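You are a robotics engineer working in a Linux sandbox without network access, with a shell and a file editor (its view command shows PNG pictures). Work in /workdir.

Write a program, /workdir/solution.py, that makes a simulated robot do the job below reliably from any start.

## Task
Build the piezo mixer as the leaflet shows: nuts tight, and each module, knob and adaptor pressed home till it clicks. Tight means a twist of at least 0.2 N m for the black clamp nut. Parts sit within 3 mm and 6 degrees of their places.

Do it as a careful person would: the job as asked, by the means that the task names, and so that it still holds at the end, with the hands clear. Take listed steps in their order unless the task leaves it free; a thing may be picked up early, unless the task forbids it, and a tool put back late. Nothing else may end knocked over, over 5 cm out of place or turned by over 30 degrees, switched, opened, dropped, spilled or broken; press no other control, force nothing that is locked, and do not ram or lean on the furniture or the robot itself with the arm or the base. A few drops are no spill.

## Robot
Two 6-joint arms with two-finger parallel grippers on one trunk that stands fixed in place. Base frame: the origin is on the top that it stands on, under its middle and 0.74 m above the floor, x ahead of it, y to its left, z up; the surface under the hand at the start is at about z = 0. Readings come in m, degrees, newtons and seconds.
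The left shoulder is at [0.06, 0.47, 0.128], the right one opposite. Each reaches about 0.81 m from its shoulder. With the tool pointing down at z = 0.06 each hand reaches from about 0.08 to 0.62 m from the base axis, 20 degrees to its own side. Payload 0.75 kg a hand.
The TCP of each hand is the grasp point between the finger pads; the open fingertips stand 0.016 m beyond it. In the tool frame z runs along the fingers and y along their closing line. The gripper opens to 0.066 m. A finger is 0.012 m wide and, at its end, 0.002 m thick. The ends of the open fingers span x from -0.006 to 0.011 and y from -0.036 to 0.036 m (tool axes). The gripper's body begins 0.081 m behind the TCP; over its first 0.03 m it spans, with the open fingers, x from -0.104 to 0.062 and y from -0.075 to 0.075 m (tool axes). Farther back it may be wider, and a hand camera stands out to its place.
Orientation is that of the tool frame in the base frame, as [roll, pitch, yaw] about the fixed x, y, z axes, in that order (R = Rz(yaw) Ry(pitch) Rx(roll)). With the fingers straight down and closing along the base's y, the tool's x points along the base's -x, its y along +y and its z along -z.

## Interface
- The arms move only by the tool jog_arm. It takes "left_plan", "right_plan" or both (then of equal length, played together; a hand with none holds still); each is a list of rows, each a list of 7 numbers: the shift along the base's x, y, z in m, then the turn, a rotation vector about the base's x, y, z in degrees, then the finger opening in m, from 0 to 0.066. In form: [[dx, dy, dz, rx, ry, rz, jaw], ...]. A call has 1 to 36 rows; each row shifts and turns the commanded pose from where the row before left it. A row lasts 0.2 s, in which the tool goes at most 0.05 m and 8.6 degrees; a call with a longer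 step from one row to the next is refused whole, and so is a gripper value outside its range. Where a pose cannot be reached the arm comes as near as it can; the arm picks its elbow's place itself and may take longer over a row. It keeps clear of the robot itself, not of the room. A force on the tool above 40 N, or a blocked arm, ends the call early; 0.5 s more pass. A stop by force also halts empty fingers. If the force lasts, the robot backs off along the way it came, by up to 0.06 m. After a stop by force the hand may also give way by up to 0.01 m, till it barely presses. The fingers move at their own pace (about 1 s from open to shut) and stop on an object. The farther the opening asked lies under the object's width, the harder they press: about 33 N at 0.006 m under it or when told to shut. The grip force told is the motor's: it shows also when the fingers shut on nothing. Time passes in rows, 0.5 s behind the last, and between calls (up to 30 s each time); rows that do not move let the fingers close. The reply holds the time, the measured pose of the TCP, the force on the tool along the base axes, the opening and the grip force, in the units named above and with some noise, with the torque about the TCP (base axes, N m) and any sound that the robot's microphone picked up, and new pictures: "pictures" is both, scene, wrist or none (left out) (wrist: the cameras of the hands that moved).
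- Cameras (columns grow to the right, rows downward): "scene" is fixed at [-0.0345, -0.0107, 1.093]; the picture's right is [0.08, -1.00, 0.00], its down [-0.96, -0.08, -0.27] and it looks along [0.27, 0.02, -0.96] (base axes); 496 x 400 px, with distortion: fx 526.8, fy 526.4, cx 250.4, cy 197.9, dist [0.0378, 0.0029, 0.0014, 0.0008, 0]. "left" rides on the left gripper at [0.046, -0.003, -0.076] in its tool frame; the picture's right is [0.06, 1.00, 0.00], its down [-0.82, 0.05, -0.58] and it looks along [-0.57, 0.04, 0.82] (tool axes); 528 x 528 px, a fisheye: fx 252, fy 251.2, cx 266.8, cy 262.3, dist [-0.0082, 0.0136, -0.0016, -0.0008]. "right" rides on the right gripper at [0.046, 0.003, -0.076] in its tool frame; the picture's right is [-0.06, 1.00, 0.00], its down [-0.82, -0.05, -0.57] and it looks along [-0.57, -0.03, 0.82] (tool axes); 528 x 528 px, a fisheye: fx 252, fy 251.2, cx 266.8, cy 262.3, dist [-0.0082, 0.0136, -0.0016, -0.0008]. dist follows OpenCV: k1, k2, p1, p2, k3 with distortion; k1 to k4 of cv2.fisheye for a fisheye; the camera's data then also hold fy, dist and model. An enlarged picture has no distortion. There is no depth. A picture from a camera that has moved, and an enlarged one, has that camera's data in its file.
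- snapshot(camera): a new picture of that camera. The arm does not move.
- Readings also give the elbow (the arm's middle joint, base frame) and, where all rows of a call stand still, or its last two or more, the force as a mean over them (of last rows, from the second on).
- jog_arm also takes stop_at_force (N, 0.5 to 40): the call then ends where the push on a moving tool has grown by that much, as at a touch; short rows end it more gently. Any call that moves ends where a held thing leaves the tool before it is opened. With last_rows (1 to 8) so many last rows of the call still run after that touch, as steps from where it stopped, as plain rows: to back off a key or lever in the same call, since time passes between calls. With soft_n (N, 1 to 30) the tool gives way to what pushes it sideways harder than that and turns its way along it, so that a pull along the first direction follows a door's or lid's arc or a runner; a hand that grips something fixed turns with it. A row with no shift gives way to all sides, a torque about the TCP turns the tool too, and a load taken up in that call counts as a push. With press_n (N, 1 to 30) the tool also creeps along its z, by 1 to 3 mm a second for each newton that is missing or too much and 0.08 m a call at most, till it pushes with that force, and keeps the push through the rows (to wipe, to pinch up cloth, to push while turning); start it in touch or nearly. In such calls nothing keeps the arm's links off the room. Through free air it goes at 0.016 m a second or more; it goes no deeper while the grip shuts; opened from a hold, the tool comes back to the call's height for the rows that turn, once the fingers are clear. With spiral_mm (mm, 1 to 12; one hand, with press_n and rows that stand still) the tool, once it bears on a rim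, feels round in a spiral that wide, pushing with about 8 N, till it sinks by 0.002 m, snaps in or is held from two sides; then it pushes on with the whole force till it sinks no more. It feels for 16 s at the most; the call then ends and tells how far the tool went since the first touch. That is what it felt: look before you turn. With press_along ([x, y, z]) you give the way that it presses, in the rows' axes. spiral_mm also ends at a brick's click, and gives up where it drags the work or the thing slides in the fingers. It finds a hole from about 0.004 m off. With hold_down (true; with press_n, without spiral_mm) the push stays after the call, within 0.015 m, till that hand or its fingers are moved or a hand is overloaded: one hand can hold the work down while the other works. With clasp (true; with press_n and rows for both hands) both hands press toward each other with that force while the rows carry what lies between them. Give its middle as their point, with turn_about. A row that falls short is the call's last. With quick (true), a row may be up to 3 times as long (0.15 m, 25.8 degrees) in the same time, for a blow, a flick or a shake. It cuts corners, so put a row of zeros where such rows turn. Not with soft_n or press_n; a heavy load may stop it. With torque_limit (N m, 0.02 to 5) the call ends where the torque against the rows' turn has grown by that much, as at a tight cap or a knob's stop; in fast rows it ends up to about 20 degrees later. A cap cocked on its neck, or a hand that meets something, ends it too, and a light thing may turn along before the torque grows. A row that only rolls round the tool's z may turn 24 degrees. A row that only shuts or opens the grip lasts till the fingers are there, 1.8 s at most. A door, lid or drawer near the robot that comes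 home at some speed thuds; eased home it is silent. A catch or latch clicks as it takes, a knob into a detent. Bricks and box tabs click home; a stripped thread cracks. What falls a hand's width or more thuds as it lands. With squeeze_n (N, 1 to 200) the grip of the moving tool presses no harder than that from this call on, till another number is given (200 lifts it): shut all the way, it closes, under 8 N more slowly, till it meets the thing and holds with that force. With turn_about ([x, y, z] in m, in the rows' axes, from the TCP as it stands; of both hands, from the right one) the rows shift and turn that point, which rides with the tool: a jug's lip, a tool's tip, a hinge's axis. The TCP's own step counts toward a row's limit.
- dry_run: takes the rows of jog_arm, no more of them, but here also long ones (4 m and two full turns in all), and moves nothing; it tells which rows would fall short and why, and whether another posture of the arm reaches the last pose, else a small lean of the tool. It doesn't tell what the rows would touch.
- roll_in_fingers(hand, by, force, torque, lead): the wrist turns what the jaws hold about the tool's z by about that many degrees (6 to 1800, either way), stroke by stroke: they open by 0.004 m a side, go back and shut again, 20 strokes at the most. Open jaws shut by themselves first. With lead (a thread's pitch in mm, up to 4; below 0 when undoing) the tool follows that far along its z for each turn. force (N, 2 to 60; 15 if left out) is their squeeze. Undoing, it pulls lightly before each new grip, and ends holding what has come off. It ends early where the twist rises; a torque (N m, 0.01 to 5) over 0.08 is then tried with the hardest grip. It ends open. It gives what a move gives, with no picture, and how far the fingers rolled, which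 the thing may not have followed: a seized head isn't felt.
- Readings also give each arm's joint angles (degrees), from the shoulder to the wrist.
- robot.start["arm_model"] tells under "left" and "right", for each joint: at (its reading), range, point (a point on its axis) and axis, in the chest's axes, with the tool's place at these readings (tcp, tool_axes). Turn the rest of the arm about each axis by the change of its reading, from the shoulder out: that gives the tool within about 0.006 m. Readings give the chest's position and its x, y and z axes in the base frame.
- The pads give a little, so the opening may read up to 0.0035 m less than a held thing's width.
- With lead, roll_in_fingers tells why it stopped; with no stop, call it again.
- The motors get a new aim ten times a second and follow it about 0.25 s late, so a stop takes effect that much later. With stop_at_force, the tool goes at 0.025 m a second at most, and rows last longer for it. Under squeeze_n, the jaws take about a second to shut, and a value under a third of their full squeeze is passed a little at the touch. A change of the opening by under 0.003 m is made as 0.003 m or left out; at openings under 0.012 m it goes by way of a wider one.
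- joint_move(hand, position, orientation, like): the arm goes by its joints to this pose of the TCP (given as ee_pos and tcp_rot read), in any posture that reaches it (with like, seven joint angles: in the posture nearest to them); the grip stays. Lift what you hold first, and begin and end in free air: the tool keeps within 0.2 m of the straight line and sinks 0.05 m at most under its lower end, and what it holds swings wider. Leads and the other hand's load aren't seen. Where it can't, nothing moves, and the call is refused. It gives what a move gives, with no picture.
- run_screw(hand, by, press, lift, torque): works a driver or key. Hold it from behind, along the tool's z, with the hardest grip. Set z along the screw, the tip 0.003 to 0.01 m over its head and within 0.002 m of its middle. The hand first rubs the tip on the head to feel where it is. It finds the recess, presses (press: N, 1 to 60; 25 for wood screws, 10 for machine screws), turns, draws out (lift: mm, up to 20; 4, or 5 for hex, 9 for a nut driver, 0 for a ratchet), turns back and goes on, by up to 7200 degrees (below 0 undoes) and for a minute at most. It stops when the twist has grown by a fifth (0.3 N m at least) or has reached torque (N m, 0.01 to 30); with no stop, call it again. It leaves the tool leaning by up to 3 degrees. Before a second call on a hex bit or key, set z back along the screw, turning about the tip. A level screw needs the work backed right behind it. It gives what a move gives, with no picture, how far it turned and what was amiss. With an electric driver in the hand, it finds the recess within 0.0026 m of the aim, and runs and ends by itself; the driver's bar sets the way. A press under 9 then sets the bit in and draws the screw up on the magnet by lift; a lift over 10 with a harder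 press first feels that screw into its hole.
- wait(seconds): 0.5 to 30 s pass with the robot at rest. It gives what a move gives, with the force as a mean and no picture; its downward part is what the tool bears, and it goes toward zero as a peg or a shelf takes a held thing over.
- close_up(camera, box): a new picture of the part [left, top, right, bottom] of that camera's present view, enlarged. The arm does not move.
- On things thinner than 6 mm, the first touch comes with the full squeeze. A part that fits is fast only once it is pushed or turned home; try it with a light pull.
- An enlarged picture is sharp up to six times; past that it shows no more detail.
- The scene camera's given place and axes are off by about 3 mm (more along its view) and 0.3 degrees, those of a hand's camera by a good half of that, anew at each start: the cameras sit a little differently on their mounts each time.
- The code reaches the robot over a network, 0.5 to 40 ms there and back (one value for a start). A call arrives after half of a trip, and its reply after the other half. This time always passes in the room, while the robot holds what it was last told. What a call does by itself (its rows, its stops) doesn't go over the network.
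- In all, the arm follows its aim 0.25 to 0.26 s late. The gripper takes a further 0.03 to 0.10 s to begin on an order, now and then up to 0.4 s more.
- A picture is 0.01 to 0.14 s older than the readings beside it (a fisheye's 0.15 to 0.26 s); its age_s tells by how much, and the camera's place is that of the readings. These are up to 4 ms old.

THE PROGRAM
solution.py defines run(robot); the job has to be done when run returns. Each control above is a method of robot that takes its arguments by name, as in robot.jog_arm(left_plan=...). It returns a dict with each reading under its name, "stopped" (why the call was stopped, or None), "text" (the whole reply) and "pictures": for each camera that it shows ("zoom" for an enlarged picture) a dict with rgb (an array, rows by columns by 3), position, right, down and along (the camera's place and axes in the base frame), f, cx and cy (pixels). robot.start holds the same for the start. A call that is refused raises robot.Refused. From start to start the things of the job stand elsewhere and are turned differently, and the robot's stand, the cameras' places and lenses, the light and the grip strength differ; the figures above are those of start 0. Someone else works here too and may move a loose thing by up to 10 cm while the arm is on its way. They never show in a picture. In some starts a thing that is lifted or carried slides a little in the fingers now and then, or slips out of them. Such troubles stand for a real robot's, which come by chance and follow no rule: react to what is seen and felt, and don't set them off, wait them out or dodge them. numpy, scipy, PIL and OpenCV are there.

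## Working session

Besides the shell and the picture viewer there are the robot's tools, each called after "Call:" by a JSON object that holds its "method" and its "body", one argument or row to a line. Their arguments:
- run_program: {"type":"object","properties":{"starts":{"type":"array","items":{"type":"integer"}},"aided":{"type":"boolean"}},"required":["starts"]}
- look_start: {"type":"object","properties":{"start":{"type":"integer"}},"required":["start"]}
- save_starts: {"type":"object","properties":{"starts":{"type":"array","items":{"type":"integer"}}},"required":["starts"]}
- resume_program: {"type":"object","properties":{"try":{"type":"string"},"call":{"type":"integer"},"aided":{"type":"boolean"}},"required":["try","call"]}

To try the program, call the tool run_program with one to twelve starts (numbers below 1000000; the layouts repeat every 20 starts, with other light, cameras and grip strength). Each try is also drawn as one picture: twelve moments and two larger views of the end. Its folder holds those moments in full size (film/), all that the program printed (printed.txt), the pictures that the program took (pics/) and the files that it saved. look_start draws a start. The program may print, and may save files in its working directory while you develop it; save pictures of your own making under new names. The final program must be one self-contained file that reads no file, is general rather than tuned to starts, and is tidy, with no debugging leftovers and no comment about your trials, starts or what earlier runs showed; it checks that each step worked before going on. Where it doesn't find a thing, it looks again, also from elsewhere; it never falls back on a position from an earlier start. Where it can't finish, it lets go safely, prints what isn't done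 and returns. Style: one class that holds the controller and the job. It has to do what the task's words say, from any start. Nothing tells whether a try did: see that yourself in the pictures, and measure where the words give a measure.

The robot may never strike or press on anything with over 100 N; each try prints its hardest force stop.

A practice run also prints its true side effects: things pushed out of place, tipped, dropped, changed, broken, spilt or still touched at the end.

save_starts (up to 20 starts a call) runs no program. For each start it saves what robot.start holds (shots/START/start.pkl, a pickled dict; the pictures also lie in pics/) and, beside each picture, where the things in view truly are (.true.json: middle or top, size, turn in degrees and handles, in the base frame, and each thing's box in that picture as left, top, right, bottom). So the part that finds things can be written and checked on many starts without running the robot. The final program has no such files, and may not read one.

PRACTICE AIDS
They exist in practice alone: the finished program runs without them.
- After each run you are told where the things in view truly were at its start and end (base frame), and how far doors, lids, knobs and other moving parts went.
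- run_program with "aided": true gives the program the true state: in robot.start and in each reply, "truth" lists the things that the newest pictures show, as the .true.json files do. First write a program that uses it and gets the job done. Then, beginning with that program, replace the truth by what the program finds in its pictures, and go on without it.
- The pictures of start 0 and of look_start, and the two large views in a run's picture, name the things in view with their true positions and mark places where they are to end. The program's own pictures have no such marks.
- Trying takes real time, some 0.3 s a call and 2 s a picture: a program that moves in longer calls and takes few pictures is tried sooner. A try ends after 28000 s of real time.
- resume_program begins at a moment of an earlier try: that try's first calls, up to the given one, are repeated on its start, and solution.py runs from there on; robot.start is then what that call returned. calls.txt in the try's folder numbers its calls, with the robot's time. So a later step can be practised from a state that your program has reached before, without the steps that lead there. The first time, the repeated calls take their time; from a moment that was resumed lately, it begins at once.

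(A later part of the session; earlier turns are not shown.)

Call:
{"method": "run_program", "body": {
  "starts": [7],
  "aided": true
}}

```text
start 7: the program ran to its end; ended at 2 s after 9 calls; force stops 0; side effects: none; picture: runs/003_start7/film.png
truly, at the start (base frame, m): locking bar middle [0.498, 0.01, 0.021], turned -90.0 degrees; red module middle [0.47, 0.401, 0.016], turned 98.0 degrees; yellow module middle [0.421, -0.155, 0.032], turned -94.0 degrees; green module middle [0.523, 0.271, 0.025], turned -103.0 degrees; blue module middle [0.421, -0.22, 0.032], turned -90.0 degrees; white module middle [0.42, 0.18, 0.032], turned -86.0 degrees; red gain knob middle [0.058, 0.112, 0.009], turned -84.0 degrees; yellow gain knob middle [0.256, 0.217, 0.018], turned 136.0 degrees; green gain knob middle [0.328, -0.145, 0.018], turned -71.0 degrees; blue gain knob middle [0.307, 0.385, 0.009], turned -22.0 degrees; white master knob middle [0.404, -0.411, 0.009], turned -154.0 degrees; gold jack adaptor middle [0.249, 0.076, 0.041], turned -88.0 degrees; gold jack adaptor middle [0.249, 0.032, 0.041], turned -89.0 degrees; gold jack adaptor middle [0.249, -0.012, 0.041], turned -91.0 degrees; gold jack adaptor middle [0.249, -0.056, 0.041], turned -91.0 degrees; black clamp nut middle [0.468, -0.338, 0.011], turned -82.0 degrees
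truly, at the end (base frame, m): locking bar middle [0.498, 0.01, 0.021], turned -90.0 degrees; red module middle [0.47, 0.401, 0.016], turned 98.0 degrees; yellow module middle [0.421, -0.155, 0.032], turned -94.0 degrees; green module middle [0.523, 0.271, 0.025], turned -103.0 degrees; blue module middle [0.421, -0.22, 0.032], turned -90.0 degrees; white module middle [0.42, 0.18, 0.032], turned -86.0 degrees; red gain knob middle [0.058, 0.112, 0.009], turned -84.0 degrees; yellow gain knob middle [0.256, 0.217, 0.018], turned 136.0 degrees; green gain knob middle [0.328, -0.145, 0.018], turned -71.0 degrees; blue gain knob middle [0.307, 0.385, 0.009], turned -22.0 degrees; white master knob middle [0.404, -0.411, 0.009], turned -154.0 degrees; gold jack adaptor middle [0.249, 0.076, 0.041], turned -88.0 degrees; gold jack adaptor middle [0.249, 0.032, 0.041], turned -89.0 degrees; gold jack adaptor middle [0.249, -0.012, 0.041], turned -91.0 degrees; gold jack adaptor middle [0.249, -0.056, 0.041], turned -91.0 degrees; black clamp nut middle [0.468, -0.338, 0.011], turned -82.0 degrees
ce: [3.2, 3.7, 3.2]
right_torque: [0.01, 0.01, -0.02]
right_finger_gap: 0.066
right_grip_force: 0.1
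right_joint angles: [48.4, 0.9, 0.0, 72.1, 0.0, 108.1, 48.3]
right_elbow: [0.1031, -0.4219, 0.427]
left joints allow a turn about the tool's z of: [200.0, -140.0]
right joints allow a turn about the tool's z of: [120.0, -220.0]
chest position: [-0.0001, -0.0001, 0.128]
chest axes: [[1.0, 0.0, 0.0], [0.0, 1.0, 0.0], [0.0, 0.0, 1.0]]
a0 {'position': array([0.0978, 0.0055, 1.1057]), 'right': array([ 0.2398, -0.9708,  0.    ]), 'down': array([-0.9485, -0.2343, -0.213 ]), 'along': array([ 0.2068,  0.0511, -0.977 ]), 'f': 2170.9, 'cx': 200.6, 'cy': 979.6, 'age_s': 0.099, 'rgb': (394, 496, 3)} 0.259918212890625
4.97 times; it has an f, cx and cy of its own
a1 {'position': array([0.0978, 0.0055, 1.1057]), 'right': array([ 0.2398, -0.9708,  0.    ]), 'down': array([-0.9485, -0.2343, -0.213 ]), 'along': array([ 0.2068,  0.0511, -0.977 ]), 'f': 2162.3, 'cx': -291.0, 'cy': 901.4, 'age_s': 0.116, 'rgb': (394, 496, 3)} 0.2413647174835205
a2 {'position': array([0.0978, 0.0055, 1.1057]), 'right': array([ 0.2398, -0.9708,  0.    ]), 'down': array([-0.9485, -0.2343, -0.213 ]), 'along': array([ 0.2068,  0.0511, -0.977 ]), 'f': 2157.8, 'cx': 249.9, 'cy': 705.3, 'age_s': 0.089, 'rgb': (394, 496, 3)} 0.25481128692626953
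a3 {'position': array([0.0978, 0.0055, 1.1057]), 'right': array([ 0.2398, -0.9708,  0.    ]), 'down': array([-0.9485, -0.2343, -0.213 ]), 'along': array([ 0.2068,  0.0511, -0.977 ]), 'f': 2153.5, 'cx': -216.7, 'cy': 629.8, 'age_s': 0.106, 'rgb': (394, 496, 3)} 0.24958348274230957
a4 {'position': array([0.0978, 0.0055, 1.1057]), 'right': array([ 0.2398, -0.9708,  0.    ]), 'down': array([-0.9485, -0.2343, -0.213 ]), 'along': array([ 0.2068,  0.0511, -0.977 ]), 'f': 1638.9, 'cx': 155.9, 'cy': 273.7, 'age_s': 0.112, 'rgb': (394, 496, 3)} 0.2898077964782715
a5 {'position': array([0.0978, 0.0055, 1.1057]), 'right': array([ 0.2398, -0.9708,  0.    ]), 'down': array([-0.9485, -0.2343, -0.213 ]), 'along': array([ 0.2068,  0.0511, -0.977 ]), 'f': 2689.1, 'cx': -424.8, 'cy': 295.1, 'age_s': 0.119, 'rgb': (394, 496, 3)} 0.2815704345703125
a6 {'position': array([0.2414, 0.3404, 0.3752]), 'right': array([-0.0601,  0.9982,  0.004 ]), 'down': array([0.8224, 0.0472, 0.567 ]), 'along': array([ 0.5657,  0.0373, -0.8238]), 'f': 205.2, 'cx': 439.8, 'cy': 87.8, 'age_s': 0.157, 'rgb': (528, 528, 3)} 0.47236204147338867
taken dict_keys(['stopped', 'text', 'taken', 'truth', 'pictures'])
```

```bash
cd /workdir; ls -R runs/003_start7 | head -60; cat runs/003_start7/calls.txt; cd runs/003_start7; python3 -c "
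import cv2, numpy as np
a=[cv2.imread(f'a{i}.png') for i in range(6)]
cv2.imwrite('/workdir/tmp/m.png',cv2.resize(np.vstack([np.hstack(a[0:2]),np.hstack(a[2:4]),np.hstack(a[4:6])]),None,fx=1.4,fy=1.4,interpolation=cv2.INTER_CUBIC))"; head -30 printed.txt
```

```text
runs/003_start7:
a0.png
a1.png
a2.png
a3.png
a4.png
a5.png
a6.png
calls.txt
film
film.png
pics
printed.txt
solution.py

runs/003_start7/film:
00_0s.png
01_0s.png
02_0s.png
03_1s.png
04_1s.png
05_1s.png
06_1s.png
07_1s.png
08_1s.png
09_2s.png
10_2s.png
11_2s.png

runs/003_start7/pics:
000_left.json
000_left.png
000_right.json
000_right.png
000_scene.json
000_scene.png
001_left.json
001_left.png
001_right.json
001_right.png
001_scene.json
001_scene.png
002_zoom.json
002_zoom.png
003_zoom.json
003_zoom.png
004_zoom.json
004_zoom.png
005_zoom.json
005_zoom.png
006_zoom.json
006_zoom.png
007_zoom.json
007_zoom.png
008_zoom.json
008_zoom.png
009_left.json
009_left.png
1 1.4 s jog_arm
2 1.5 s close_up
3 1.5 s close_up
4 1.6 s close_up
5 1.6 s close_up
6 1.7 s close_up
7 1.7 s close_up
8 1.8 s close_up
9 1.8 s snapshot
t: 1.4
left_ee_pos: [0.2873, 0.3429, 0.2994]
left_tcp_rot: [179.8, -0.5, 179.9]
left_force: [3.7, -2.4, 3.4]
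left_torque: [-0.08, -0.09, 0.01]
left_finger_gap: 0.066
left_grip_force: 0.1
left_joint angles: [29.2, -16.9, 0.0, 94.1, 0.1, 103.4, 29.1]
left_elbow: [0.0339, 0.4851, 0.432]
right_ee_pos: [0.2905, -0.2102, 0.315]
right_tcp_rot: [-179.2, -0.7, -179.9]
right_force: [3.2, 3.7, 3.2]
right_torque: [0.01, 0.01, -0.02]
right_finger_gap: 0.066
right_grip_force: 0.1
right_joint angles: [48.4, 0.9, 0.0, 72.1, 0.0, 108.1, 48.3]
right_elbow: [0.1031, -0.4219, 0.427]
left joints allow a turn about the tool's z of: [200.0, -140.0]
right joints allow a turn about the tool's z of: [120.0, -220.0]
chest position: [-0.0001, -0.0001, 0.128]
chest axes: [[1.0, 0.0, 0.0], [0.0, 1.0, 0.0], [0.0, 0.0, 1.0]]
a0 {'position': array([0.0978, 0.0055, 1.1057]), 'right': array([ 0.2398, -0.9708,  0.    ]), 'down': array([-0.9485, -0.2343, -0.213 ]), 'along': array([ 0.2068,  0.0511, -0.977 ]), 'f': 2170.9, 'cx': 200.6, 'cy': 979.6, 'age_s': 0.099, 'rgb': (394, 496, 3)} 0.259918212890625
4.97 times; it has an f, cx and cy of its own
a1 {'position': array([0.0978, 0.0055, 1.1057]), 'right': array([ 0.2398, -0.9708,  0.    ]), 'down': array([-0.9485, -0.2343, -0.213 ]), 'along': array([ 0.2068,  0.0511, -0.977 ]), 'f': 2162.3, 'cx': -291.0, 'cy': 901.4, 'age_s': 0.116, 'rgb': (394, 496, 3)} 0.2413647174835205
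a2 {'position': array([0.0978, 0.0055, 1.1057]), 'right': array([ 0.2398, -0.9708,  0.    ]), 'down': array([-0.9485, -0.2343, -0.213 ]), 'along': array([ 0.2068,  0.0511, -0.977 ]), 'f': 2157.8, 'cx': 249.9, 'cy': 705.3, 'age_s': 0.089, 'rgb': (394, 496, 3)} 0.25481128692626953
a3 {'position': array([0.0978, 0.0055, 1.1057]), 'right': array([ 0.2398, -0.9708,  0.    ]), 'down': array([-0.9485, -0.2343, -0.213 ]), 'along': array([ 0.2068,  0.0511, -0.977 ]), 'f': 2153.5, 'cx': -216.7, 'cy': 629.8, 'age_s': 0.106, 'rgb': (394, 496, 3)} 0.24958348274230957
a4 {'position': array([0.0978, 0.0055, 1.1057]), 'right': array([ 0.2398, -0.9708,  0.    ]), 'down': array([-0.9485, -0.2343, -0.213 ]), 'along': array([ 0.2068,  0.0511, -0.977 ]), 'f': 1638.9, 'cx': 155.9, 'cy': 273.7, 'age_s': 0.112, 'rgb': (394, 496, 3)} 0.2898077964782715
a5 {'position': array([0.0978, 0.0055, 1.1057]), 'right': array([ 0.2398, -0.9708,  0.    ]), 'down': array([-0.9485, -0.2343, -0.213 ]), 'along': array([ 0.2068,  0.0511, -0.977 ]), 'f': 2689.1, 'cx': -424.8, 'cy': 295.1, 'age_s': 0.119, 'rgb': (394, 496, 3)} 0.2815704345703125
a6 {'position': array([0.2414, 0.3404, 0.3752]), 'right': array([-0.0601,  0.9982,  0.004 ]), 'down': array([0.8224, 0.0472, 0.567 ]), 'along': array([ 0.5657,  0.0373, -0.8238]), 'f': 205.2, 'cx': 439.8, 'cy': 87.8, 'age_s': 0.157, 'rgb': (528, 528, 3)} 0.47236204147338867
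taken dict_keys(['stopped', 'text', 'taken', 'truth', 'pictures'])
```

View /workdir/tmp/m.png

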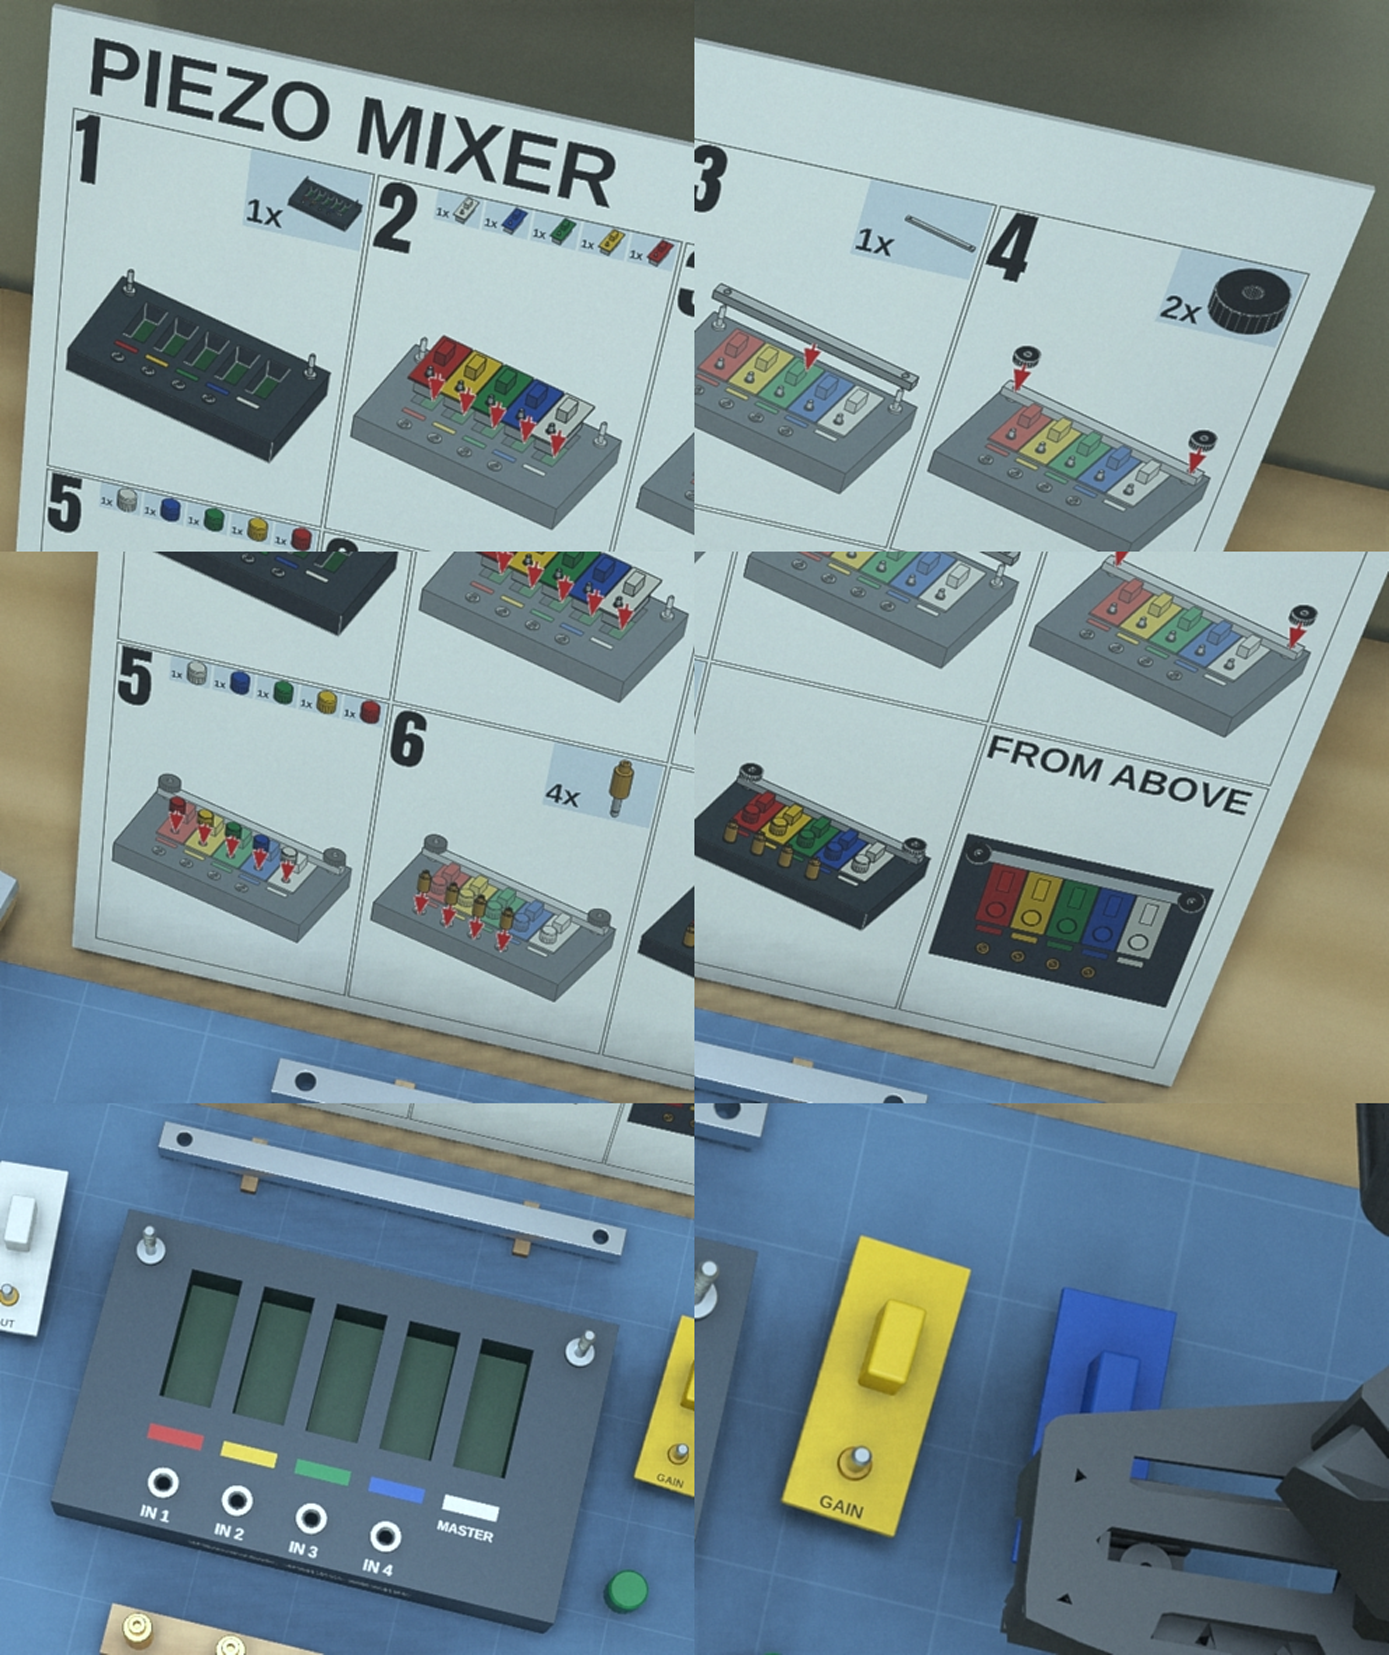

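View /workdir/runs/003_start7/film.png

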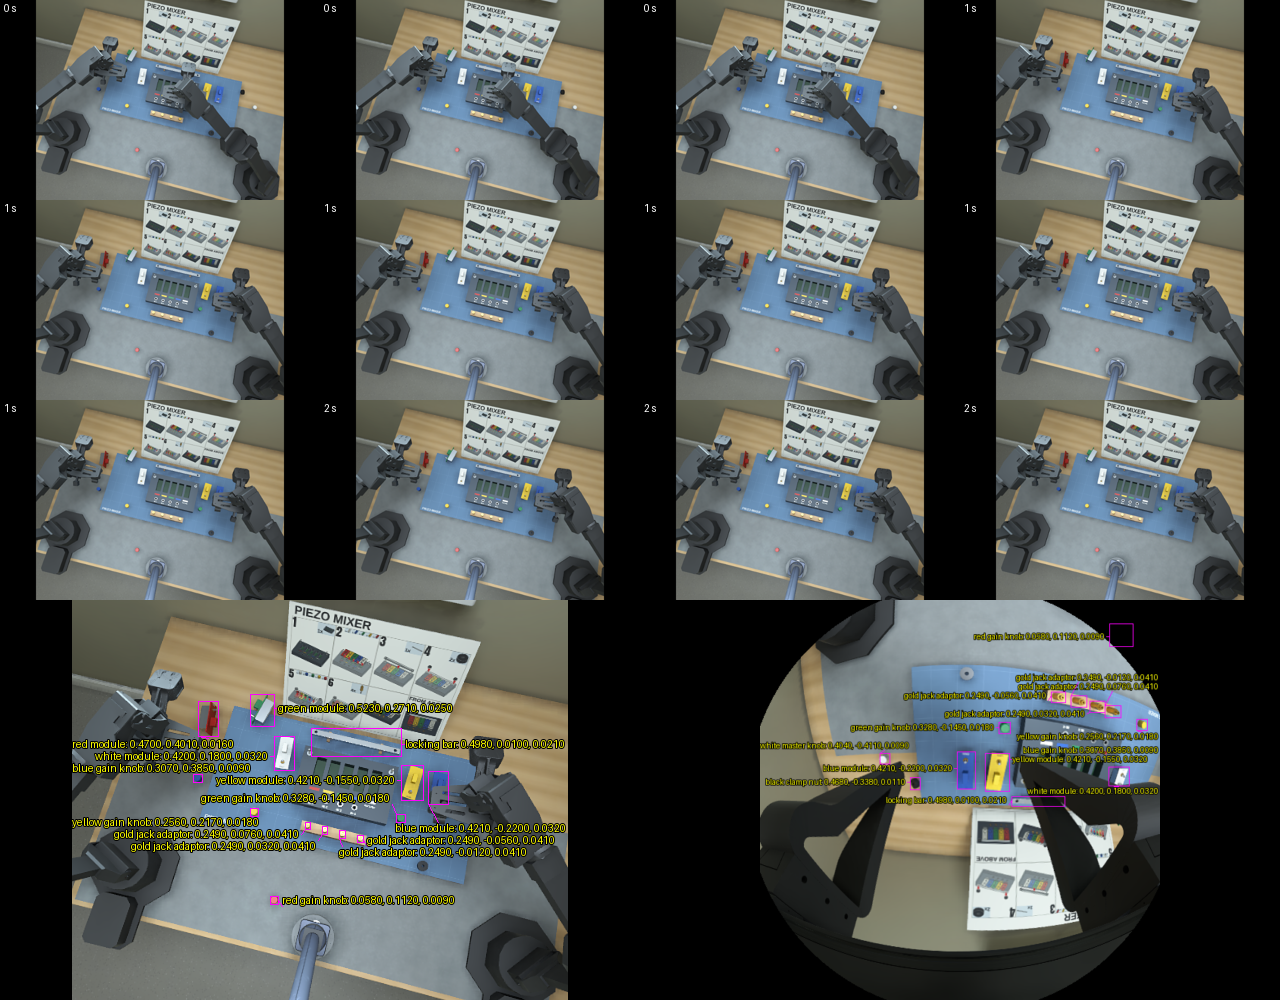

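```bash
cd /workdir
cat > dev.py <<'E'
import numpy as np, cv2, pickle, time
from scipy.spatial.transform import Rotation as Rot
def pose(r,h):
    T=np.eye(4); T[:3,:3]=Rot.from_euler('xyz',r[h+'_tcp_rot'],degrees=True).as_matrix(); T[:3,3]=r[h+'_ee_pos']; return T
def mk(p,yaw=0,pitch=0,roll=0):
    R=Rot.from_euler('z',yaw,degrees=True)*Rot.from_euler('y',pitch,degrees=True)*Rot.from_euler('x',roll,degrees=True)*Rot.from_euler('xyz',[180,0,180],degrees=True)
    T=np.eye(4); T[:3,:3]=R.as_matrix(); T[:3,3]=p; return T
class Dev:
    def __init__(s,robot):
        s.robot=robot; s.r=robot.start; s.log=[]
        s.cmd={h:pose(s.r,h) for h in('left','right')}; s.jaw={h:s.r[h+'_finger_gap'] for h in s.cmd}
    def rec(s,tag,r,**k):
        s.log.append(dict(tag=tag,r=r,cmd={h:s.cmd[h].copy() for h in s.cmd},**k)); return r
    def go(s,h,T,jaw=None,v=0.03,w=6,hold=0,tag='go',**kw):
        if jaw is not None: s.jaw[h]=jaw
        d=T[:3,3]-s.cmd[h][:3,3]; rv=Rot.from_matrix(T[:3,:3]@s.cmd[h][:3,:3].T).as_rotvec(degrees=True)
        n=int(max(1,np.ceil(np.linalg.norm(d)/v),np.ceil(np.linalg.norm(rv)/w)))
        rows=[list(d/n)+list(rv/n)+[s.jaw[h]]]*n+[[0]*6+[s.jaw[h]]]*hold
        while rows:
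            s.r=s.robot.jog_arm(**{h+'_plan':rows[:36]},**kw); rows=rows[36:]
        s.cmd[h]=T.copy()
        if s.r['stopped']: print('STOP',s.r['stopped'])
        return s.rec(tag,s.r,h=h)
    def snap(s,c,tag='snap'):
        return s.rec(tag,s.robot.snapshot(camera=c),h=c,last=s.r)
    def zoom(s,c,box,tag='zoom'):
        return s.rec(tag,s.robot.close_up(camera=c,box=[int(b) for b in box]),h=c,last=s.r,box=box)
    def save(s): pickle.dump(s.log,open('log.pkl','wb'))
E
cat > solution.py <<'E'
import sys,os; sys.path.insert(0,'/workdir')
print(os.getcwd(), os.listdir('.'))
from dev import *
def run(robot):
    d=Dev(robot)
    t0=time.time()
    d.go('left',mk([0.25,0.35,0.25]))
    T=mk([0.33,-0.06,0.16])
    d.go('right',T)
    def show(tag):
        P=pose(d.r,'right'); e=(P[:3,3]-d.cmd['right'][:3,3])*1000
        print(tag,d.r['t'],np.round(P[:3,3]*1000,1),np.round(e,1),np.round(Rot.from_matrix(P[:3,:3]@d.cmd['right'][:3,:3].T).as_rotvec(degrees=True),1),d.r['right_force'],d.r['right_joint angles'])
    show('arr')
    for w in (0.5,1,2,5):
        d.r=robot.wait(seconds=w); d.rec('wait',d.r); show('wait')
    for ax in range(3):
        for st in [1]*10+[-1]*14:
            T=T.copy(); T[ax,3]+=st*0.001; d.go('right',T); show('ax%d'%ax)
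    print(time.time()-t0)
    for p,yaw,pitch in [([0.33,-0.04,0.16],0,0),([0.36,-0.04,0.10],0,0),([0.33,-0.10,0.12],60,0),([0.33,-0.10,0.12],-60,0),([0.36,-0.04,0.11],90,0),([0.30,-0.04,0.12],0,20),([0.36,-0.04,0.12],0,-20),([0.2,-0.04,0.12],0,0),([0.40,-0.2,0.10],0,0),([0.40,-0.2,0.10],90,0),([0.40,-0.2,0.10],90,-30)]:
        d.go('right',mk(p,yaw,pitch),hold=2); show('view')
        d.snap('right')
        d.zoom('right',[132,60,396,324])
    print(time.time()-t0)
    d.save()
E
```

```text
(no output)
```

Call:
{"method": "run_program", "body": {
  "starts": [4]
}}

```text
start 4: the program crashed; ended at 0 s after 1 calls; force stops 0; side effects: none; picture: runs/004_start4/film.png
truly, at the start (base frame, m): locking bar middle [0.448, -0.04, 0.021], turned -90.0 degrees; red module middle [0.427, 0.324, 0.016], turned 80.0 degrees; yellow module middle [0.37, -0.205, 0.032], turned -94.0 degrees; green module middle [0.37, 0.195, 0.032], turned -88.0 degrees; blue module middle [0.371, -0.27, 0.032], turned -90.0 degrees; white module middle [0.37, 0.13, 0.032], turned -86.0 degrees; red gain knob middle [0.255, 0.356, 0.009], turned 178.0 degrees; yellow gain knob middle [0.31, 0.324, 0.009], turned -54.0 degrees; green gain knob middle [0.192, -0.232, 0.018], turned -42.0 degrees; blue gain knob middle [0.221, 0.262, 0.018], turned 10.0 degrees; white master knob middle [0.335, -0.313, 0.018], turned 120.0 degrees; gold jack adaptor middle [0.199, 0.026, 0.041], turned -88.0 degrees; gold jack adaptor middle [0.199, -0.018, 0.041], turned -89.0 degrees; gold jack adaptor middle [0.199, -0.062, 0.041], turned -91.0 degrees; gold jack adaptor middle [0.199, -0.106, 0.041], turned -91.0 degrees; black clamp nut middle [0.427, -0.344, 0.016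], turned 58.0 degrees
truly, at the end (base frame, m): locking bar middle [0.448, -0.04, 0.021], turned -90.0 degrees; red module middle [0.427, 0.324, 0.016], turned 80.0 degrees; yellow module middle [0.37, -0.205, 0.032], turned -94.0 degrees; green module middle [0.37, 0.195, 0.032], turned -88.0 degrees; blue module middle [0.371, -0.27, 0.032], turned -90.0 degrees; white module middle [0.37, 0.13, 0.032], turned -86.0 degrees; red gain knob middle [0.255, 0.356, 0.009], turned 178.0 degrees; yellow gain knob middle [0.31, 0.324, 0.009], turned -54.0 degrees; green gain knob middle [0.192, -0.232, 0.018], turned -42.0 degrees; blue gain knob middle [0.221, 0.262, 0.018], turned 10.0 degrees; white master knob middle [0.335, -0.313, 0.018], turned 120.0 degrees; gold jack adaptor middle [0.199, 0.026, 0.041], turned -88.0 degrees; gold jack adaptor middle [0.199, -0.018, 0.041], turned -89.0 degrees; gold jack adaptor middle [0.199, -0.062, 0.041], turned -91.0 degrees; gold jack adaptor middle [0.199, -0.106, 0.041], turned -91.0 degrees; black clamp nut middle [0.427, -0.344, 0.016], turned 58.0 degrees
/workdir/runs/004_start4 ['.link', 'solution.py', 'printed.txt', 'pics']
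Traceback (most recent call last):
  File "solution.py", line 7, in run
    d.go('left',mk([0.25,0.35,0.25]))
    ~~~~^^^^^^^^^^^^^^^^^^^^^^^^^^^^^
  File "/workdir/dev.py", line 20, in go
    s.r=s.robot.jog_arm(**{h+'_plan':rows[:36]},**kw); rows=rows[36:]
        ~~~~~~~~~~~~~~~^^^^^^^^^^^^^^^^^^^^^^^^^^^^^^
Refused: 0.0661 is not a number from 0 to 0.066
```

```bash
cd /workdir; sed -i "s/s.jaw={h:s.r\[h+'_finger_gap'\] for h in s.cmd}/s.jaw={h:min(0.066,s.r[h+'_finger_gap']) for h in s.cmd}/" dev.py; sed -i '2d' solution.py
```

```text
(no output)
```

Call:
{"method": "run_program", "body": {
  "starts": [4],
  "aided": true
}}

```text
start 4: the program ran to its end; ended at 103 s after 111 calls; force stops 0; side effects: none; picture: runs/005_start4/film.png
truly, at the start (base frame, m): locking bar middle [0.448, -0.04, 0.021], turned -90.0 degrees; red module middle [0.427, 0.324, 0.016], turned 80.0 degrees; yellow module middle [0.37, -0.205, 0.032], turned -94.0 degrees; green module middle [0.37, 0.195, 0.032], turned -88.0 degrees; blue module middle [0.371, -0.27, 0.032], turned -90.0 degrees; white module middle [0.37, 0.13, 0.032], turned -86.0 degrees; red gain knob middle [0.255, 0.356, 0.009], turned 178.0 degrees; yellow gain knob middle [0.31, 0.324, 0.009], turned -54.0 degrees; green gain knob middle [0.192, -0.232, 0.018], turned -42.0 degrees; blue gain knob middle [0.221, 0.262, 0.018], turned 10.0 degrees; white master knob middle [0.335, -0.313, 0.018], turned 120.0 degrees; gold jack adaptor middle [0.199, 0.026, 0.041], turned -88.0 degrees; gold jack adaptor middle [0.199, -0.018, 0.041], turned -89.0 degrees; gold jack adaptor middle [0.199, -0.062, 0.041], turned -91.0 degrees; gold jack adaptor middle [0.199, -0.106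, 0.041], turned -91.0 degrees; black clamp nut middle [0.427, -0.344, 0.016], turned 58.0 degrees
truly, at the end (base frame, m): locking bar middle [0.448, -0.04, 0.021], turned -90.0 degrees; red module middle [0.427, 0.324, 0.016], turned 80.0 degrees; yellow module middle [0.37, -0.205, 0.032], turned -94.0 degrees; green module middle [0.37, 0.195, 0.032], turned -88.0 degrees; blue module middle [0.371, -0.27, 0.032], turned -90.0 degrees; white module middle [0.37, 0.13, 0.032], turned -86.0 degrees; red gain knob middle [0.255, 0.356, 0.009], turned 178.0 degrees; yellow gain knob middle [0.31, 0.324, 0.009], turned -54.0 degrees; green gain knob middle [0.192, -0.232, 0.018], turned -42.0 degrees; blue gain knob middle [0.221, 0.262, 0.018], turned 10.0 degrees; white master knob middle [0.335, -0.313, 0.018], turned 120.0 degrees; gold jack adaptor middle [0.199, 0.026, 0.041], turned -88.0 degrees; gold jack adaptor middle [0.199, -0.018, 0.041], turned -89.0 degrees; gold jack adaptor middle [0.199, -0.062, 0.041], turned -91.0 degrees; gold jack adaptor middle [0.199, -0.106, 0.041], turned -91.0 degrees; black clamp nut middle [0.427, -0.344, 0.016], turned 58.0 degrees
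]
ax2 61.8 [324.9 -64.  156.3] [-1.1  0.  -7.7] [-0.8  0.5 -0.1] [2.7, 5.3, 1.8] [56.8, 26.7, 0.0, 65.8, 0.1, 88.5, 56.9]
ax2 62.5 [325.1 -63.8 156.3] [-0.9  0.2 -6.7] [-0.7  0.5 -0.1] [3.5, 4.7, 1.8] [56.8, 26.7, 0.0, 65.8, 0.1, 88.3, 56.9]
ax2 63.3 [325.1 -64.3 155.4] [-0.9 -0.3 -6.6] [-0.7  0.5 -0.1] [3.5, 5.5, 1.9] [56.8, 26.7, 0.0, 66.0, 0.1, 88.1, 56.9]
ax2 64.0 [324.9 -64.2 154.6] [-1.1 -0.2 -6.4] [-0.7  0.5 -0.1] [4.0, 5.4, 1.7] [56.8, 26.7, 0.0, 66.2, 0.1, 88.0, 56.9]
ax2 64.8 [324.8 -64.4 153.4] [-1.2 -0.4 -6.6] [-0.7  0.5 -0.1] [2.8, 5.4, 1.3] [56.8, 26.7, 0.0, 66.5, 0.1, 87.8, 56.9]
ax2 65.5 [324.8 -64.3 153.4] [-1.2 -0.3 -5.6] [-0.7  0.5 -0.1] [1.3, 3.6, 1.3] [56.8, 26.7, 0.0, 66.5, 0.1, 87.7, 56.9]
ax2 66.3 [325.  -64.3 152.1] [-1.  -0.3 -5.9] [-0.6  0.4 -0.1] [3.1, 4.6, 1.8] [56.8, 26.6, 0.0, 66.7, 0.1, 87.4, 56.9]
ax2 67.0 [324.7 -64.2 150.7] [-1.3 -0.2 -6.3] [-0.6  0.4 -0.1] [3.3, 4.9, 2.6] [56.8, 26.6, 0.0, 67.0, 0.1, 87.1, 56.9]
ax2 67.8 [324.7 -64.2 150.8] [-1.3 -0.2 -5.2] [-0.6  0.4 -0.1] [2.0, 1.6, 0.3] [56.8, 26.6, 0.0, 67.0, 0.1, 87.1, 56.9]
22.76207208633423
view 68.9 [330.3 -42.2 164. ] [ 0.3 -2.2  4. ] [ 0.5 -0.3 -0.1] [-3.7, -6.3, -1.8] [57.7, 30.7, 0.0, 57.8, 0.1, 91.0, 57.7]
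view 70.6 [357.  -40.8 107.2] [-3.  -0.8  7.2] [ 0.7 -0.5 -0.1] [-0.4, 1.5, 1.2] [55.3, 35.0, 0.0, 61.3, 0.1, 82.9, 55.4]
view 73.8 [ 328.5 -101.9  110.9] [-1.5 -1.9 -9.1] [-0.7  1.9  0.2] [4.2, 5.5, 0.9] [53.4, 22.5, 0.0, 81.3, 1.1, 77.8, -7.1]
view 78.9 [ 329.  -104.2  112.3] [-1.  -4.2 -7.7] [-1.8 -0.   0.1] [-0.7, -1.3, -2.2] [54.2, 22.1, 0.0, 81.8, -1.1, 77.6, 114.3]
view 84.9 [358.9 -42.7 112.7] [-1.1 -2.7  2.7] [ 0.   1.7 -0.2] [-5.3, -6.0, -1.8] [54.5, 36.3, 0.0, 57.9, 1.4, 86.8, -35.4]
view 89.2 [298.7 -42.  106.3] [ -1.3  -2.  -13.7] [-1.4  0.6  0. ] [6.3, 8.2, -0.1] [54.5, 38.5, 0.0, 57.7, 16.0, 97.0, 54.8]
view 91.6 [358.  -43.5 105.7] [ -2.   -3.5 -14.3] [-1.3  1.   0.1] [4.6, 6.1, 0.0] [61.6, 28.9, 0.0, 74.0, -18.4, 69.9, 66.4]
view 93.9 [200.4 -41.6 111.5] [ 0.4 -1.6 -8.5] [-1.1 -0.5 -0. ] [2.5, 4.4, 0.0] [72.2, 21.1, 0.0, 83.5, -0.8, 76.4, 72.4]
view 96.7 [ 395.3 -203.4  105.1] [-4.7 -3.4  5.1] [ 0.3 -0.2 -0.1] [-3.3, -2.5, 0.2] [38.4, 16.5, 0.0, 91.7, 0.1, 71.5, 38.4]
view 100.8 [ 395.8 -202.7  104. ] [-4.2 -2.7  4. ] [ 0.4  1.7 -0.1] [-3.6, -4.0, -1.7] [37.9, 17.6, 0.0, 90.3, 1.4, 73.2, -52.5]
view 102.8 [ 396.3 -201.6   95.5] [-3.7 -1.6 -4.5] [-0.2  2.6  1. ] [3.9, 2.5, -0.6] [26.1, 11.9, 0.0, 106.1, 34.3, 55.9, -82.3]
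45.81818962097168
```

```bash
cd /workdir; head -58 runs/005_start4/printed.txt | cut -c1-150; cd runs/005_start4; python3 -c "
import pickle,cv2,numpy as np
L=pickle.load(open('log.pkl','rb'))
S=[l for l in L if l['tag']=='snap']
a=[l['r']['pictures']['right']['rgb'] for l in S]
a.append(a[0]*0)
cv2.imwrite('/workdir/tmp/m.png',np.vstack([np.hstack(a[i:i+4]) for i in (0,4,8)])[...,::-1])
Z=[l for l in L if l['tag']=='zoom']
print({k:v for k,v in Z[0]['r']['pictures']['zoom'].items() if k!='rgb'})
print({k:v for k,v in S[0]['r']['pictures']['right'].items() if k!='rgb'})
"
```

```text
arr 3.0 [329.7 -62.7 169. ] [-0.3 -2.7  9. ] [ 0.7 -0.4  0. ] [0.0, -0.3, 1.2] [56.5, 26.2, 0.0, 64.3, 0.1, 88.8, 56.4]
wait 4.0 [329.7 -62.3 167.2] [-0.3 -2.3  7.2] [ 0.6 -0.3  0. ] [-0.6, -2.1, 0.6] [56.5, 26.4, 0.0, 64.3, 0.1, 88.8, 56.5]
wait 5.6 [329.6 -62.2 166.9] [-0.4 -2.2  6.9] [ 0.5 -0.3  0. ] [-0.7, -2.7, -0.2] [56.5, 26.4, 0.0, 64.3, 0.1, 88.7, 56.5]
wait 8.1 [329.3 -62.  166.5] [-0.7 -2.   6.5] [ 0.5 -0.2  0. ] [-0.7, 1.0, 1.3] [56.5, 26.5, 0.0, 64.3, 0.1, 88.7, 56.5]
wait 13.7 [329.4 -62.  165.2] [-0.6 -2.   5.2] [ 0.4 -0.2  0. ] [0.7, -0.2, 1.8] [56.5, 26.5, 0.0, 64.4, 0.1, 88.6, 56.5]
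ax0 14.4 [329.4 -62.  165.2] [-1.6 -2.   5.2] [ 0.4 -0.2  0. ] [-2.5, -3.6, -2.5] [56.6, 26.5, 0.0, 64.4, 0.1, 88.6, 56.5]
ax0 15.2 [329.2 -61.8 164.6] [-2.8 -1.8  4.6] [ 0.4 -0.2  0. ] [-2.5, -3.0, -1.7] [56.6, 26.6, 0.0, 64.4, 0.1, 88.6, 56.5]
ax0 15.9 [329.7 -61.8 163.7] [-3.3 -1.8  3.7] [ 0.3 -0.1  0. ] [-3.9, -5.2, -2.6] [56.5, 26.7, 0.0, 64.3, 0.1, 88.6, 56.5]
ax0 16.7 [330.1 -61.6 163.9] [-3.9 -1.6  3.9] [ 0.3 -0.2  0. ] [-4.4, -5.6, -1.9] [56.5, 26.8, 0.0, 64.2, 0.1, 88.6, 56.5]
ax0 17.4 [330.5 -61.2 164. ] [-4.5 -1.2  4. ] [ 0.4 -0.2 -0.1] [-4.7, -5.2, -2.2] [56.5, 26.9, 0.0, 64.0, 0.1, 88.6, 56.5]
ax0 18.2 [332.1 -61.9 164. ] [-3.9 -1.9  4. ] [ 0.4 -0.2 -0.1] [-3.8, -5.1, -1.0] [56.3, 26.9, 0.0, 64.0, 0.1, 88.6, 56.3]
ax0 18.9 [332.6 -61.7 163.6] [-4.4 -1.7  3.6] [ 0.4 -0.2  0. ] [-4.1, -5.0, -1.6] [56.2, 27.1, 0.0, 63.9, 0.1, 88.6, 56.2]
ax0 19.7 [334.4 -61.6 162.8] [-3.6 -1.6  2.8] [ 0.4 -0.2 -0.1] [-5.0, -5.6, -2.2] [56.1, 27.3, 0.0, 63.6, 0.1, 88.7, 56.1]
ax0 20.4 [335.7 -61.1 163.4] [-3.3 -1.1  3.4] [ 0.5 -0.3 -0.1] [-3.7, -5.6, -1.6] [56.0, 27.5, 0.0, 63.2, 0.1, 88.7, 56.0]
ax0 21.2 [337.2 -61.5 163. ] [-2.8 -1.5  3. ] [ 0.5 -0.3 -0.1] [-4.6, -6.6, -2.1] [55.8, 27.6, 0.0, 63.2, 0.1, 88.7, 55.8]
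ax0 21.9 [337.3 -61.5 163.1] [-1.7 -1.5  3.1] [ 0.5 -0.3 -0.1] [-2.5, -4.9, -2.0] [55.8, 27.6, 0.0, 63.1, 0.1, 88.7, 55.8]
ax0 22.7 [337.3 -61.4 163.1] [-0.7 -1.4  3.1] [ 0.5 -0.3 -0.1] [-1.4, -3.3, 0.4] [55.8, 27.6, 0.0, 63.1, 0.1, 88.8, 55.8]
ax0 23.4 [337.3 -61.5 163. ] [ 0.3 -1.5  3. ] [ 0.5 -0.3 -0.1] [1.4, 1.6, 1.7] [55.8, 27.6, 0.0, 63.1, 0.1, 88.8, 55.8]
ax0 24.2 [336.2 -61.8 161.9] [ 0.2 -1.8  1.9] [ 0.4 -0.2 -0.1] [3.2, 2.5, 2.6] [55.9, 27.6, 0.0, 63.3, 0.1, 88.7, 55.9]
ax0 24.9 [335.1 -62.  160.4] [ 0.1 -2.   0.4] [ 0.1 -0.  -0.1] [2.5, 2.6, 1.3] [56.0, 27.6, 0.0, 63.6, 0.1, 88.7, 56.0]
ax0 25.7 [334.  -61.5 159.7] [ 0.  -1.5 -0.3] [ 0.1 -0.   0. ] [2.4, 2.7, 2.0] [56.1, 27.6, 0.0, 63.7, 0.1, 88.6, 56.1]
ax0 26.4 [333.  -61.6 158.6] [ 0.  -1.6 -1.4] [-0.   0.1  0. ] [3.1, 3.0, 1.2] [56.2, 27.6, 0.0, 63.9, 0.1, 88.6, 56.2]
ax0 27.2 [332.7 -61.7 158.1] [ 0.7 -1.7 -1.9] [-0.1  0.1  0. ] [3.0, 4.1, 1.1] [56.2, 27.6, 0.0, 64.1, 0.1, 88.6, 56.2]
ax0 27.9 [331.5 -61.2 157.9] [ 0.5 -1.2 -2.1] [-0.1  0.1  0. ] [2.6, 4.3, 2.5] [56.4, 27.6, 0.0, 64.1, 0.1, 88.5, 56.4]
ax0 28.7 [330.  -61.7 155.2] [ 0.  -1.7 -4.8] [-0.4  0.3  0. ] [3.4, 5.0, 0.7] [56.5, 27.6, 0.0, 64.6, 0.1, 88.4, 56.5]
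ax0 29.4 [329.9 -61.7 155.1] [ 0.9 -1.7 -4.9] [-0.4  0.3  0. ] [2.5, 5.2, 2.2] [56.5, 27.6, 0.0, 64.7, 0.1, 88.3, 56.5]
ax0 30.2 [328.3 -61.6 154.1] [ 0.3 -1.6 -5.9] [-0.5  0.4 -0.1] [3.3, 4.5, 2.2] [56.7, 27.5, 0.0, 64.9, 0.1, 88.3, 56.7]
ax0 30.9 [327.2 -61.6 152.7] [ 0.2 -1.6 -7.3] [-0.7  0.5 -0.1] [4.8, 5.9, 0.9] [56.8, 27.5, 0.0, 65.2, 0.1, 88.1, 56.8]
ax0 31.7 [326.1 -61.5 151.6] [ 0.1 -1.5 -8.4] [-0.8  0.6 -0.1] [4.4, 6.1, 1.5] [56.9, 27.5, 0.0, 65.4, 0.1, 88.1, 56.9]
ax1 32.4 [326.  -61.4 151.7] [ 0.  -2.4 -8.3] [-0.8  0.6 -0.1] [-0.5, -1.1, -2.0] [56.9, 27.5, 0.0, 65.4, 0.1, 88.1, 56.9]
ax1 33.2 [326.1 -60.9 152.5] [ 0.1 -2.9 -7.5] [-0.7  0.5 -0.1] [-1.6, -2.2, -1.5] [56.9, 27.5, 0.0, 65.3, 0.1, 88.1, 57.0]
ax1 33.9 [325.6 -59.7 153.9] [-0.4 -2.7 -6.1] [-0.5  0.4 -0.1] [-1.1, -2.3, -2.6] [57.0, 27.5, 0.0, 65.1, 0.1, 88.1, 57.1]
ax1 34.7 [326.6 -58.2 157. ] [ 0.6 -2.2 -3. ] [-0.1  0.1 -0.1] [-1.8, -4.4, -3.1] [57.1, 27.5, 0.0, 64.5, 0.1, 88.2, 57.1]
ax1 35.4 [326.7 -58.1 157.2] [ 0.7 -3.1 -2.8] [-0.1  0.1 -0.1] [-1.8, -4.4, -2.2] [57.1, 27.5, 0.0, 64.4, 0.1, 88.3, 57.1]
ax1 36.2 [326.3 -57.2 159.3] [ 0.3 -3.2 -0.7] [ 0.1 -0.  -0.1] [-3.7, -4.5, -2.0] [57.2, 27.5, 0.0, 64.1, 0.1, 88.4, 57.2]
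ax1 36.9 [325.9 -56.  160.8] [-0.1 -3.   0.8] [ 0.3 -0.1 -0.1] [-3.4, -4.7, -2.6] [57.3, 27.5, 0.0, 63.7, 0.1, 88.5, 57.3]
ax1 37.7 [326.2 -55.  162.7] [ 0.2 -3.   2.7] [ 0.5 -0.3 -0.1] [-3.9, -6.5, -1.5] [57.3, 27.5, 0.0, 63.3, 0.1, 88.7, 57.3]
ax1 38.4 [325.9 -53.9 163.3] [-0.1 -2.9  3.3] [ 0.5 -0.3 -0.1] [-4.2, -6.3, -1.9] [57.4, 27.6, 0.0, 63.0, 0.1, 88.8, 57.4]
ax1 39.2 [325.4 -52.8 163.6] [-0.6 -2.8  3.6] [ 0.5 -0.3 -0.1] [-4.4, -5.7, -2.1] [57.5, 27.8, 0.0, 62.7, 0.1, 89.0, 57.5]
ax1 39.9 [325.4 -52.7 163.6] [-0.6 -1.7  3.6] [ 0.5 -0.3 -0.1] [-2.1, -2.3, -0.7] [57.5, 27.8, 0.0, 62.7, 0.1, 89.0, 57.5]
ax1 40.7 [325.3 -52.7 163.5] [-0.7 -0.7  3.5] [ 0.5 -0.3 -0.1] [1.3, 0.8, 1.4] [57.5, 27.8, 0.0, 62.7, 0.1, 89.0, 57.5]
ax1 41.4 [324.9 -53.8 161.8] [-1.1 -0.8  1.8] [ 0.2 -0.1 -0.1] [1.2, 3.0, 1.4] [57.5, 27.8, 0.0, 63.0, 0.1, 89.0, 57.5]
ax1 42.2 [324.8 -53.9 161.6] [-1.2  0.1  1.6] [ 0.2 -0.1 -0.1] [1.6, 2.9, 1.4] [57.5, 27.8, 0.0, 63.0, 0.1, 89.0, 57.5]
ax1 42.9 [324.1 -55.  158.4] [-1.9 -0.  -1.6] [-0.1  0.1 -0.1] [3.0, 3.2, 2.1] [57.5, 27.8, 0.0, 63.6, 0.1, 88.7, 57.5]
ax1 43.7 [324.7 -55.8 157.5] [-1.3  0.2 -2.5] [-0.2  0.2 -0.1] [1.2, 3.8, 1.2] [57.4, 27.8, 0.0, 63.8, 0.1, 88.7, 57.5]
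ax1 44.4 [324.7 -56.8 155.3] [-1.3  0.2 -4.7] [-0.4  0.3 -0.1] [3.3, 4.7, 2.0] [57.3, 27.8, 0.0, 64.2, 0.1, 88.5, 57.4]
ax1 45.2 [324.4 -57.7 153.9] [-1.6  0.3 -6.1] [-0.6  0.4 -0.1] [3.4, 5.4, 1.2] [57.3, 27.8, 0.0, 64.5, 0.1, 88.4, 57.4]
ax1 45.9 [324.9 -58.8 153. ] [-1.1  0.2 -7. ] [-0.7  0.5 -0.1] [3.0, 6.7, 1.2] [57.2, 27.8, 0.0, 64.7, 0.1, 88.4, 57.3]
ax1 46.7 [324.7 -59.3 151.5] [-1.3  0.7 -8.5] [-0.8  0.6 -0.1] [4.7, 6.4, 0.8] [57.2, 27.8, 0.0, 65.0, 0.1, 88.2, 57.2]
ax1 47.4 [324.8 -59.7 151. ] [-1.2  1.3 -9. ] [-0.9  0.6 -0.1] [4.1, 6.8, 0.7] [57.1, 27.7, 0.0, 65.2, 0.1, 88.2, 57.2]
ax1 48.2 [324.  -61.6 148.7] [ -2.    0.4 -11.3] [-1.1  0.7 -0.1] [3.7, 6.9, 1.6] [57.1, 27.6, 0.0, 65.9, 0.1, 87.9, 57.2]
ax1 48.9 [324.6 -62.3 148.6] [ -1.4   0.7 -11.4] [-1.1  0.8 -0.1] [4.8, 6.4, 0.9] [57.0, 27.5, 0.0, 66.1, 0.1, 87.8, 57.1]
ax1 49.7 [323.8 -63.8 148.6] [ -2.2   0.2 -11.4] [-1.1  0.7 -0.1] [4.0, 6.5, 1.1] [57.0, 27.1, 0.0, 66.7, 0.1, 87.6, 57.1]
ax2 50.4 [324.  -64.  148.7] [ -2.    0.  -12.3] [-1.1  0.7 -0.1] [1.4, 2.7, -1.5] [56.9, 27.0, 0.0, 66.7, 0.1, 87.6, 57.0]
ax2 51.2 [324.3 -64.3 148.9] [ -1.7  -0.3 -13.1] [-1.1  0.7 -0.1] [0.1, 1.5, -2.1] [56.9, 27.0, 0.0, 66.7, 0.1, 87.6, 57.0]
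ax2 51.9 [324.3 -64.8 149.5] [ -1.7  -0.8 -13.5] [-1.1  0.7 -0.1] [1.6, 0.7, -2.1] [56.9, 27.0, 0.0, 66.7, 0.1, 87.6, 56.9]
ax2 52.7 [324.3 -64.9 150.6] [ -1.7  -0.9 -13.4] [-1.1  0.8 -0.1] [0.2, -0.9, -3.0] [56.9, 27.0, 0.0, 66.5, 0.1, 87.9, 56.9]
ax2 53.4 [324.3 -64.7 151.7] [ -1.7  -0.7 -13.3] [-1.1  0.8 -0.1] [-1.8, -0.7, -2.2] [56.9, 27.0, 0.0, 66.3, 0.1, 88.1, 56.9]
{'position': array([ 0.2839, -0.0388,  0.2403]), 'right': array([0.062 , 0.998 , 0.0088]), 'down': array([ 0.8137, -0.0557,  0.5787]), 'along': array([ 0.5781, -0.0287, -0.8154]), 'f': 340.0, 'cx': 271.1, 'cy': 420.6, 'age_s': 0.196}
{'position': array([ 0.2839, -0.0388,  0.2403]), 'right': array([0.062 , 0.998 , 0.0088]), 'down': array([ 0.8137, -0.0557,  0.5787]), 'along': array([ 0.5781, -0.0287, -0.8155]), 'f': 252.0, 'cx': 266.8, 'cy': 262.3, 'fy': 251.2, 'dist': array([-0.0082,  0.0136, -0.0016, -0.0008]), 'model': 'fisheye', 'age_s': 0.179}
```

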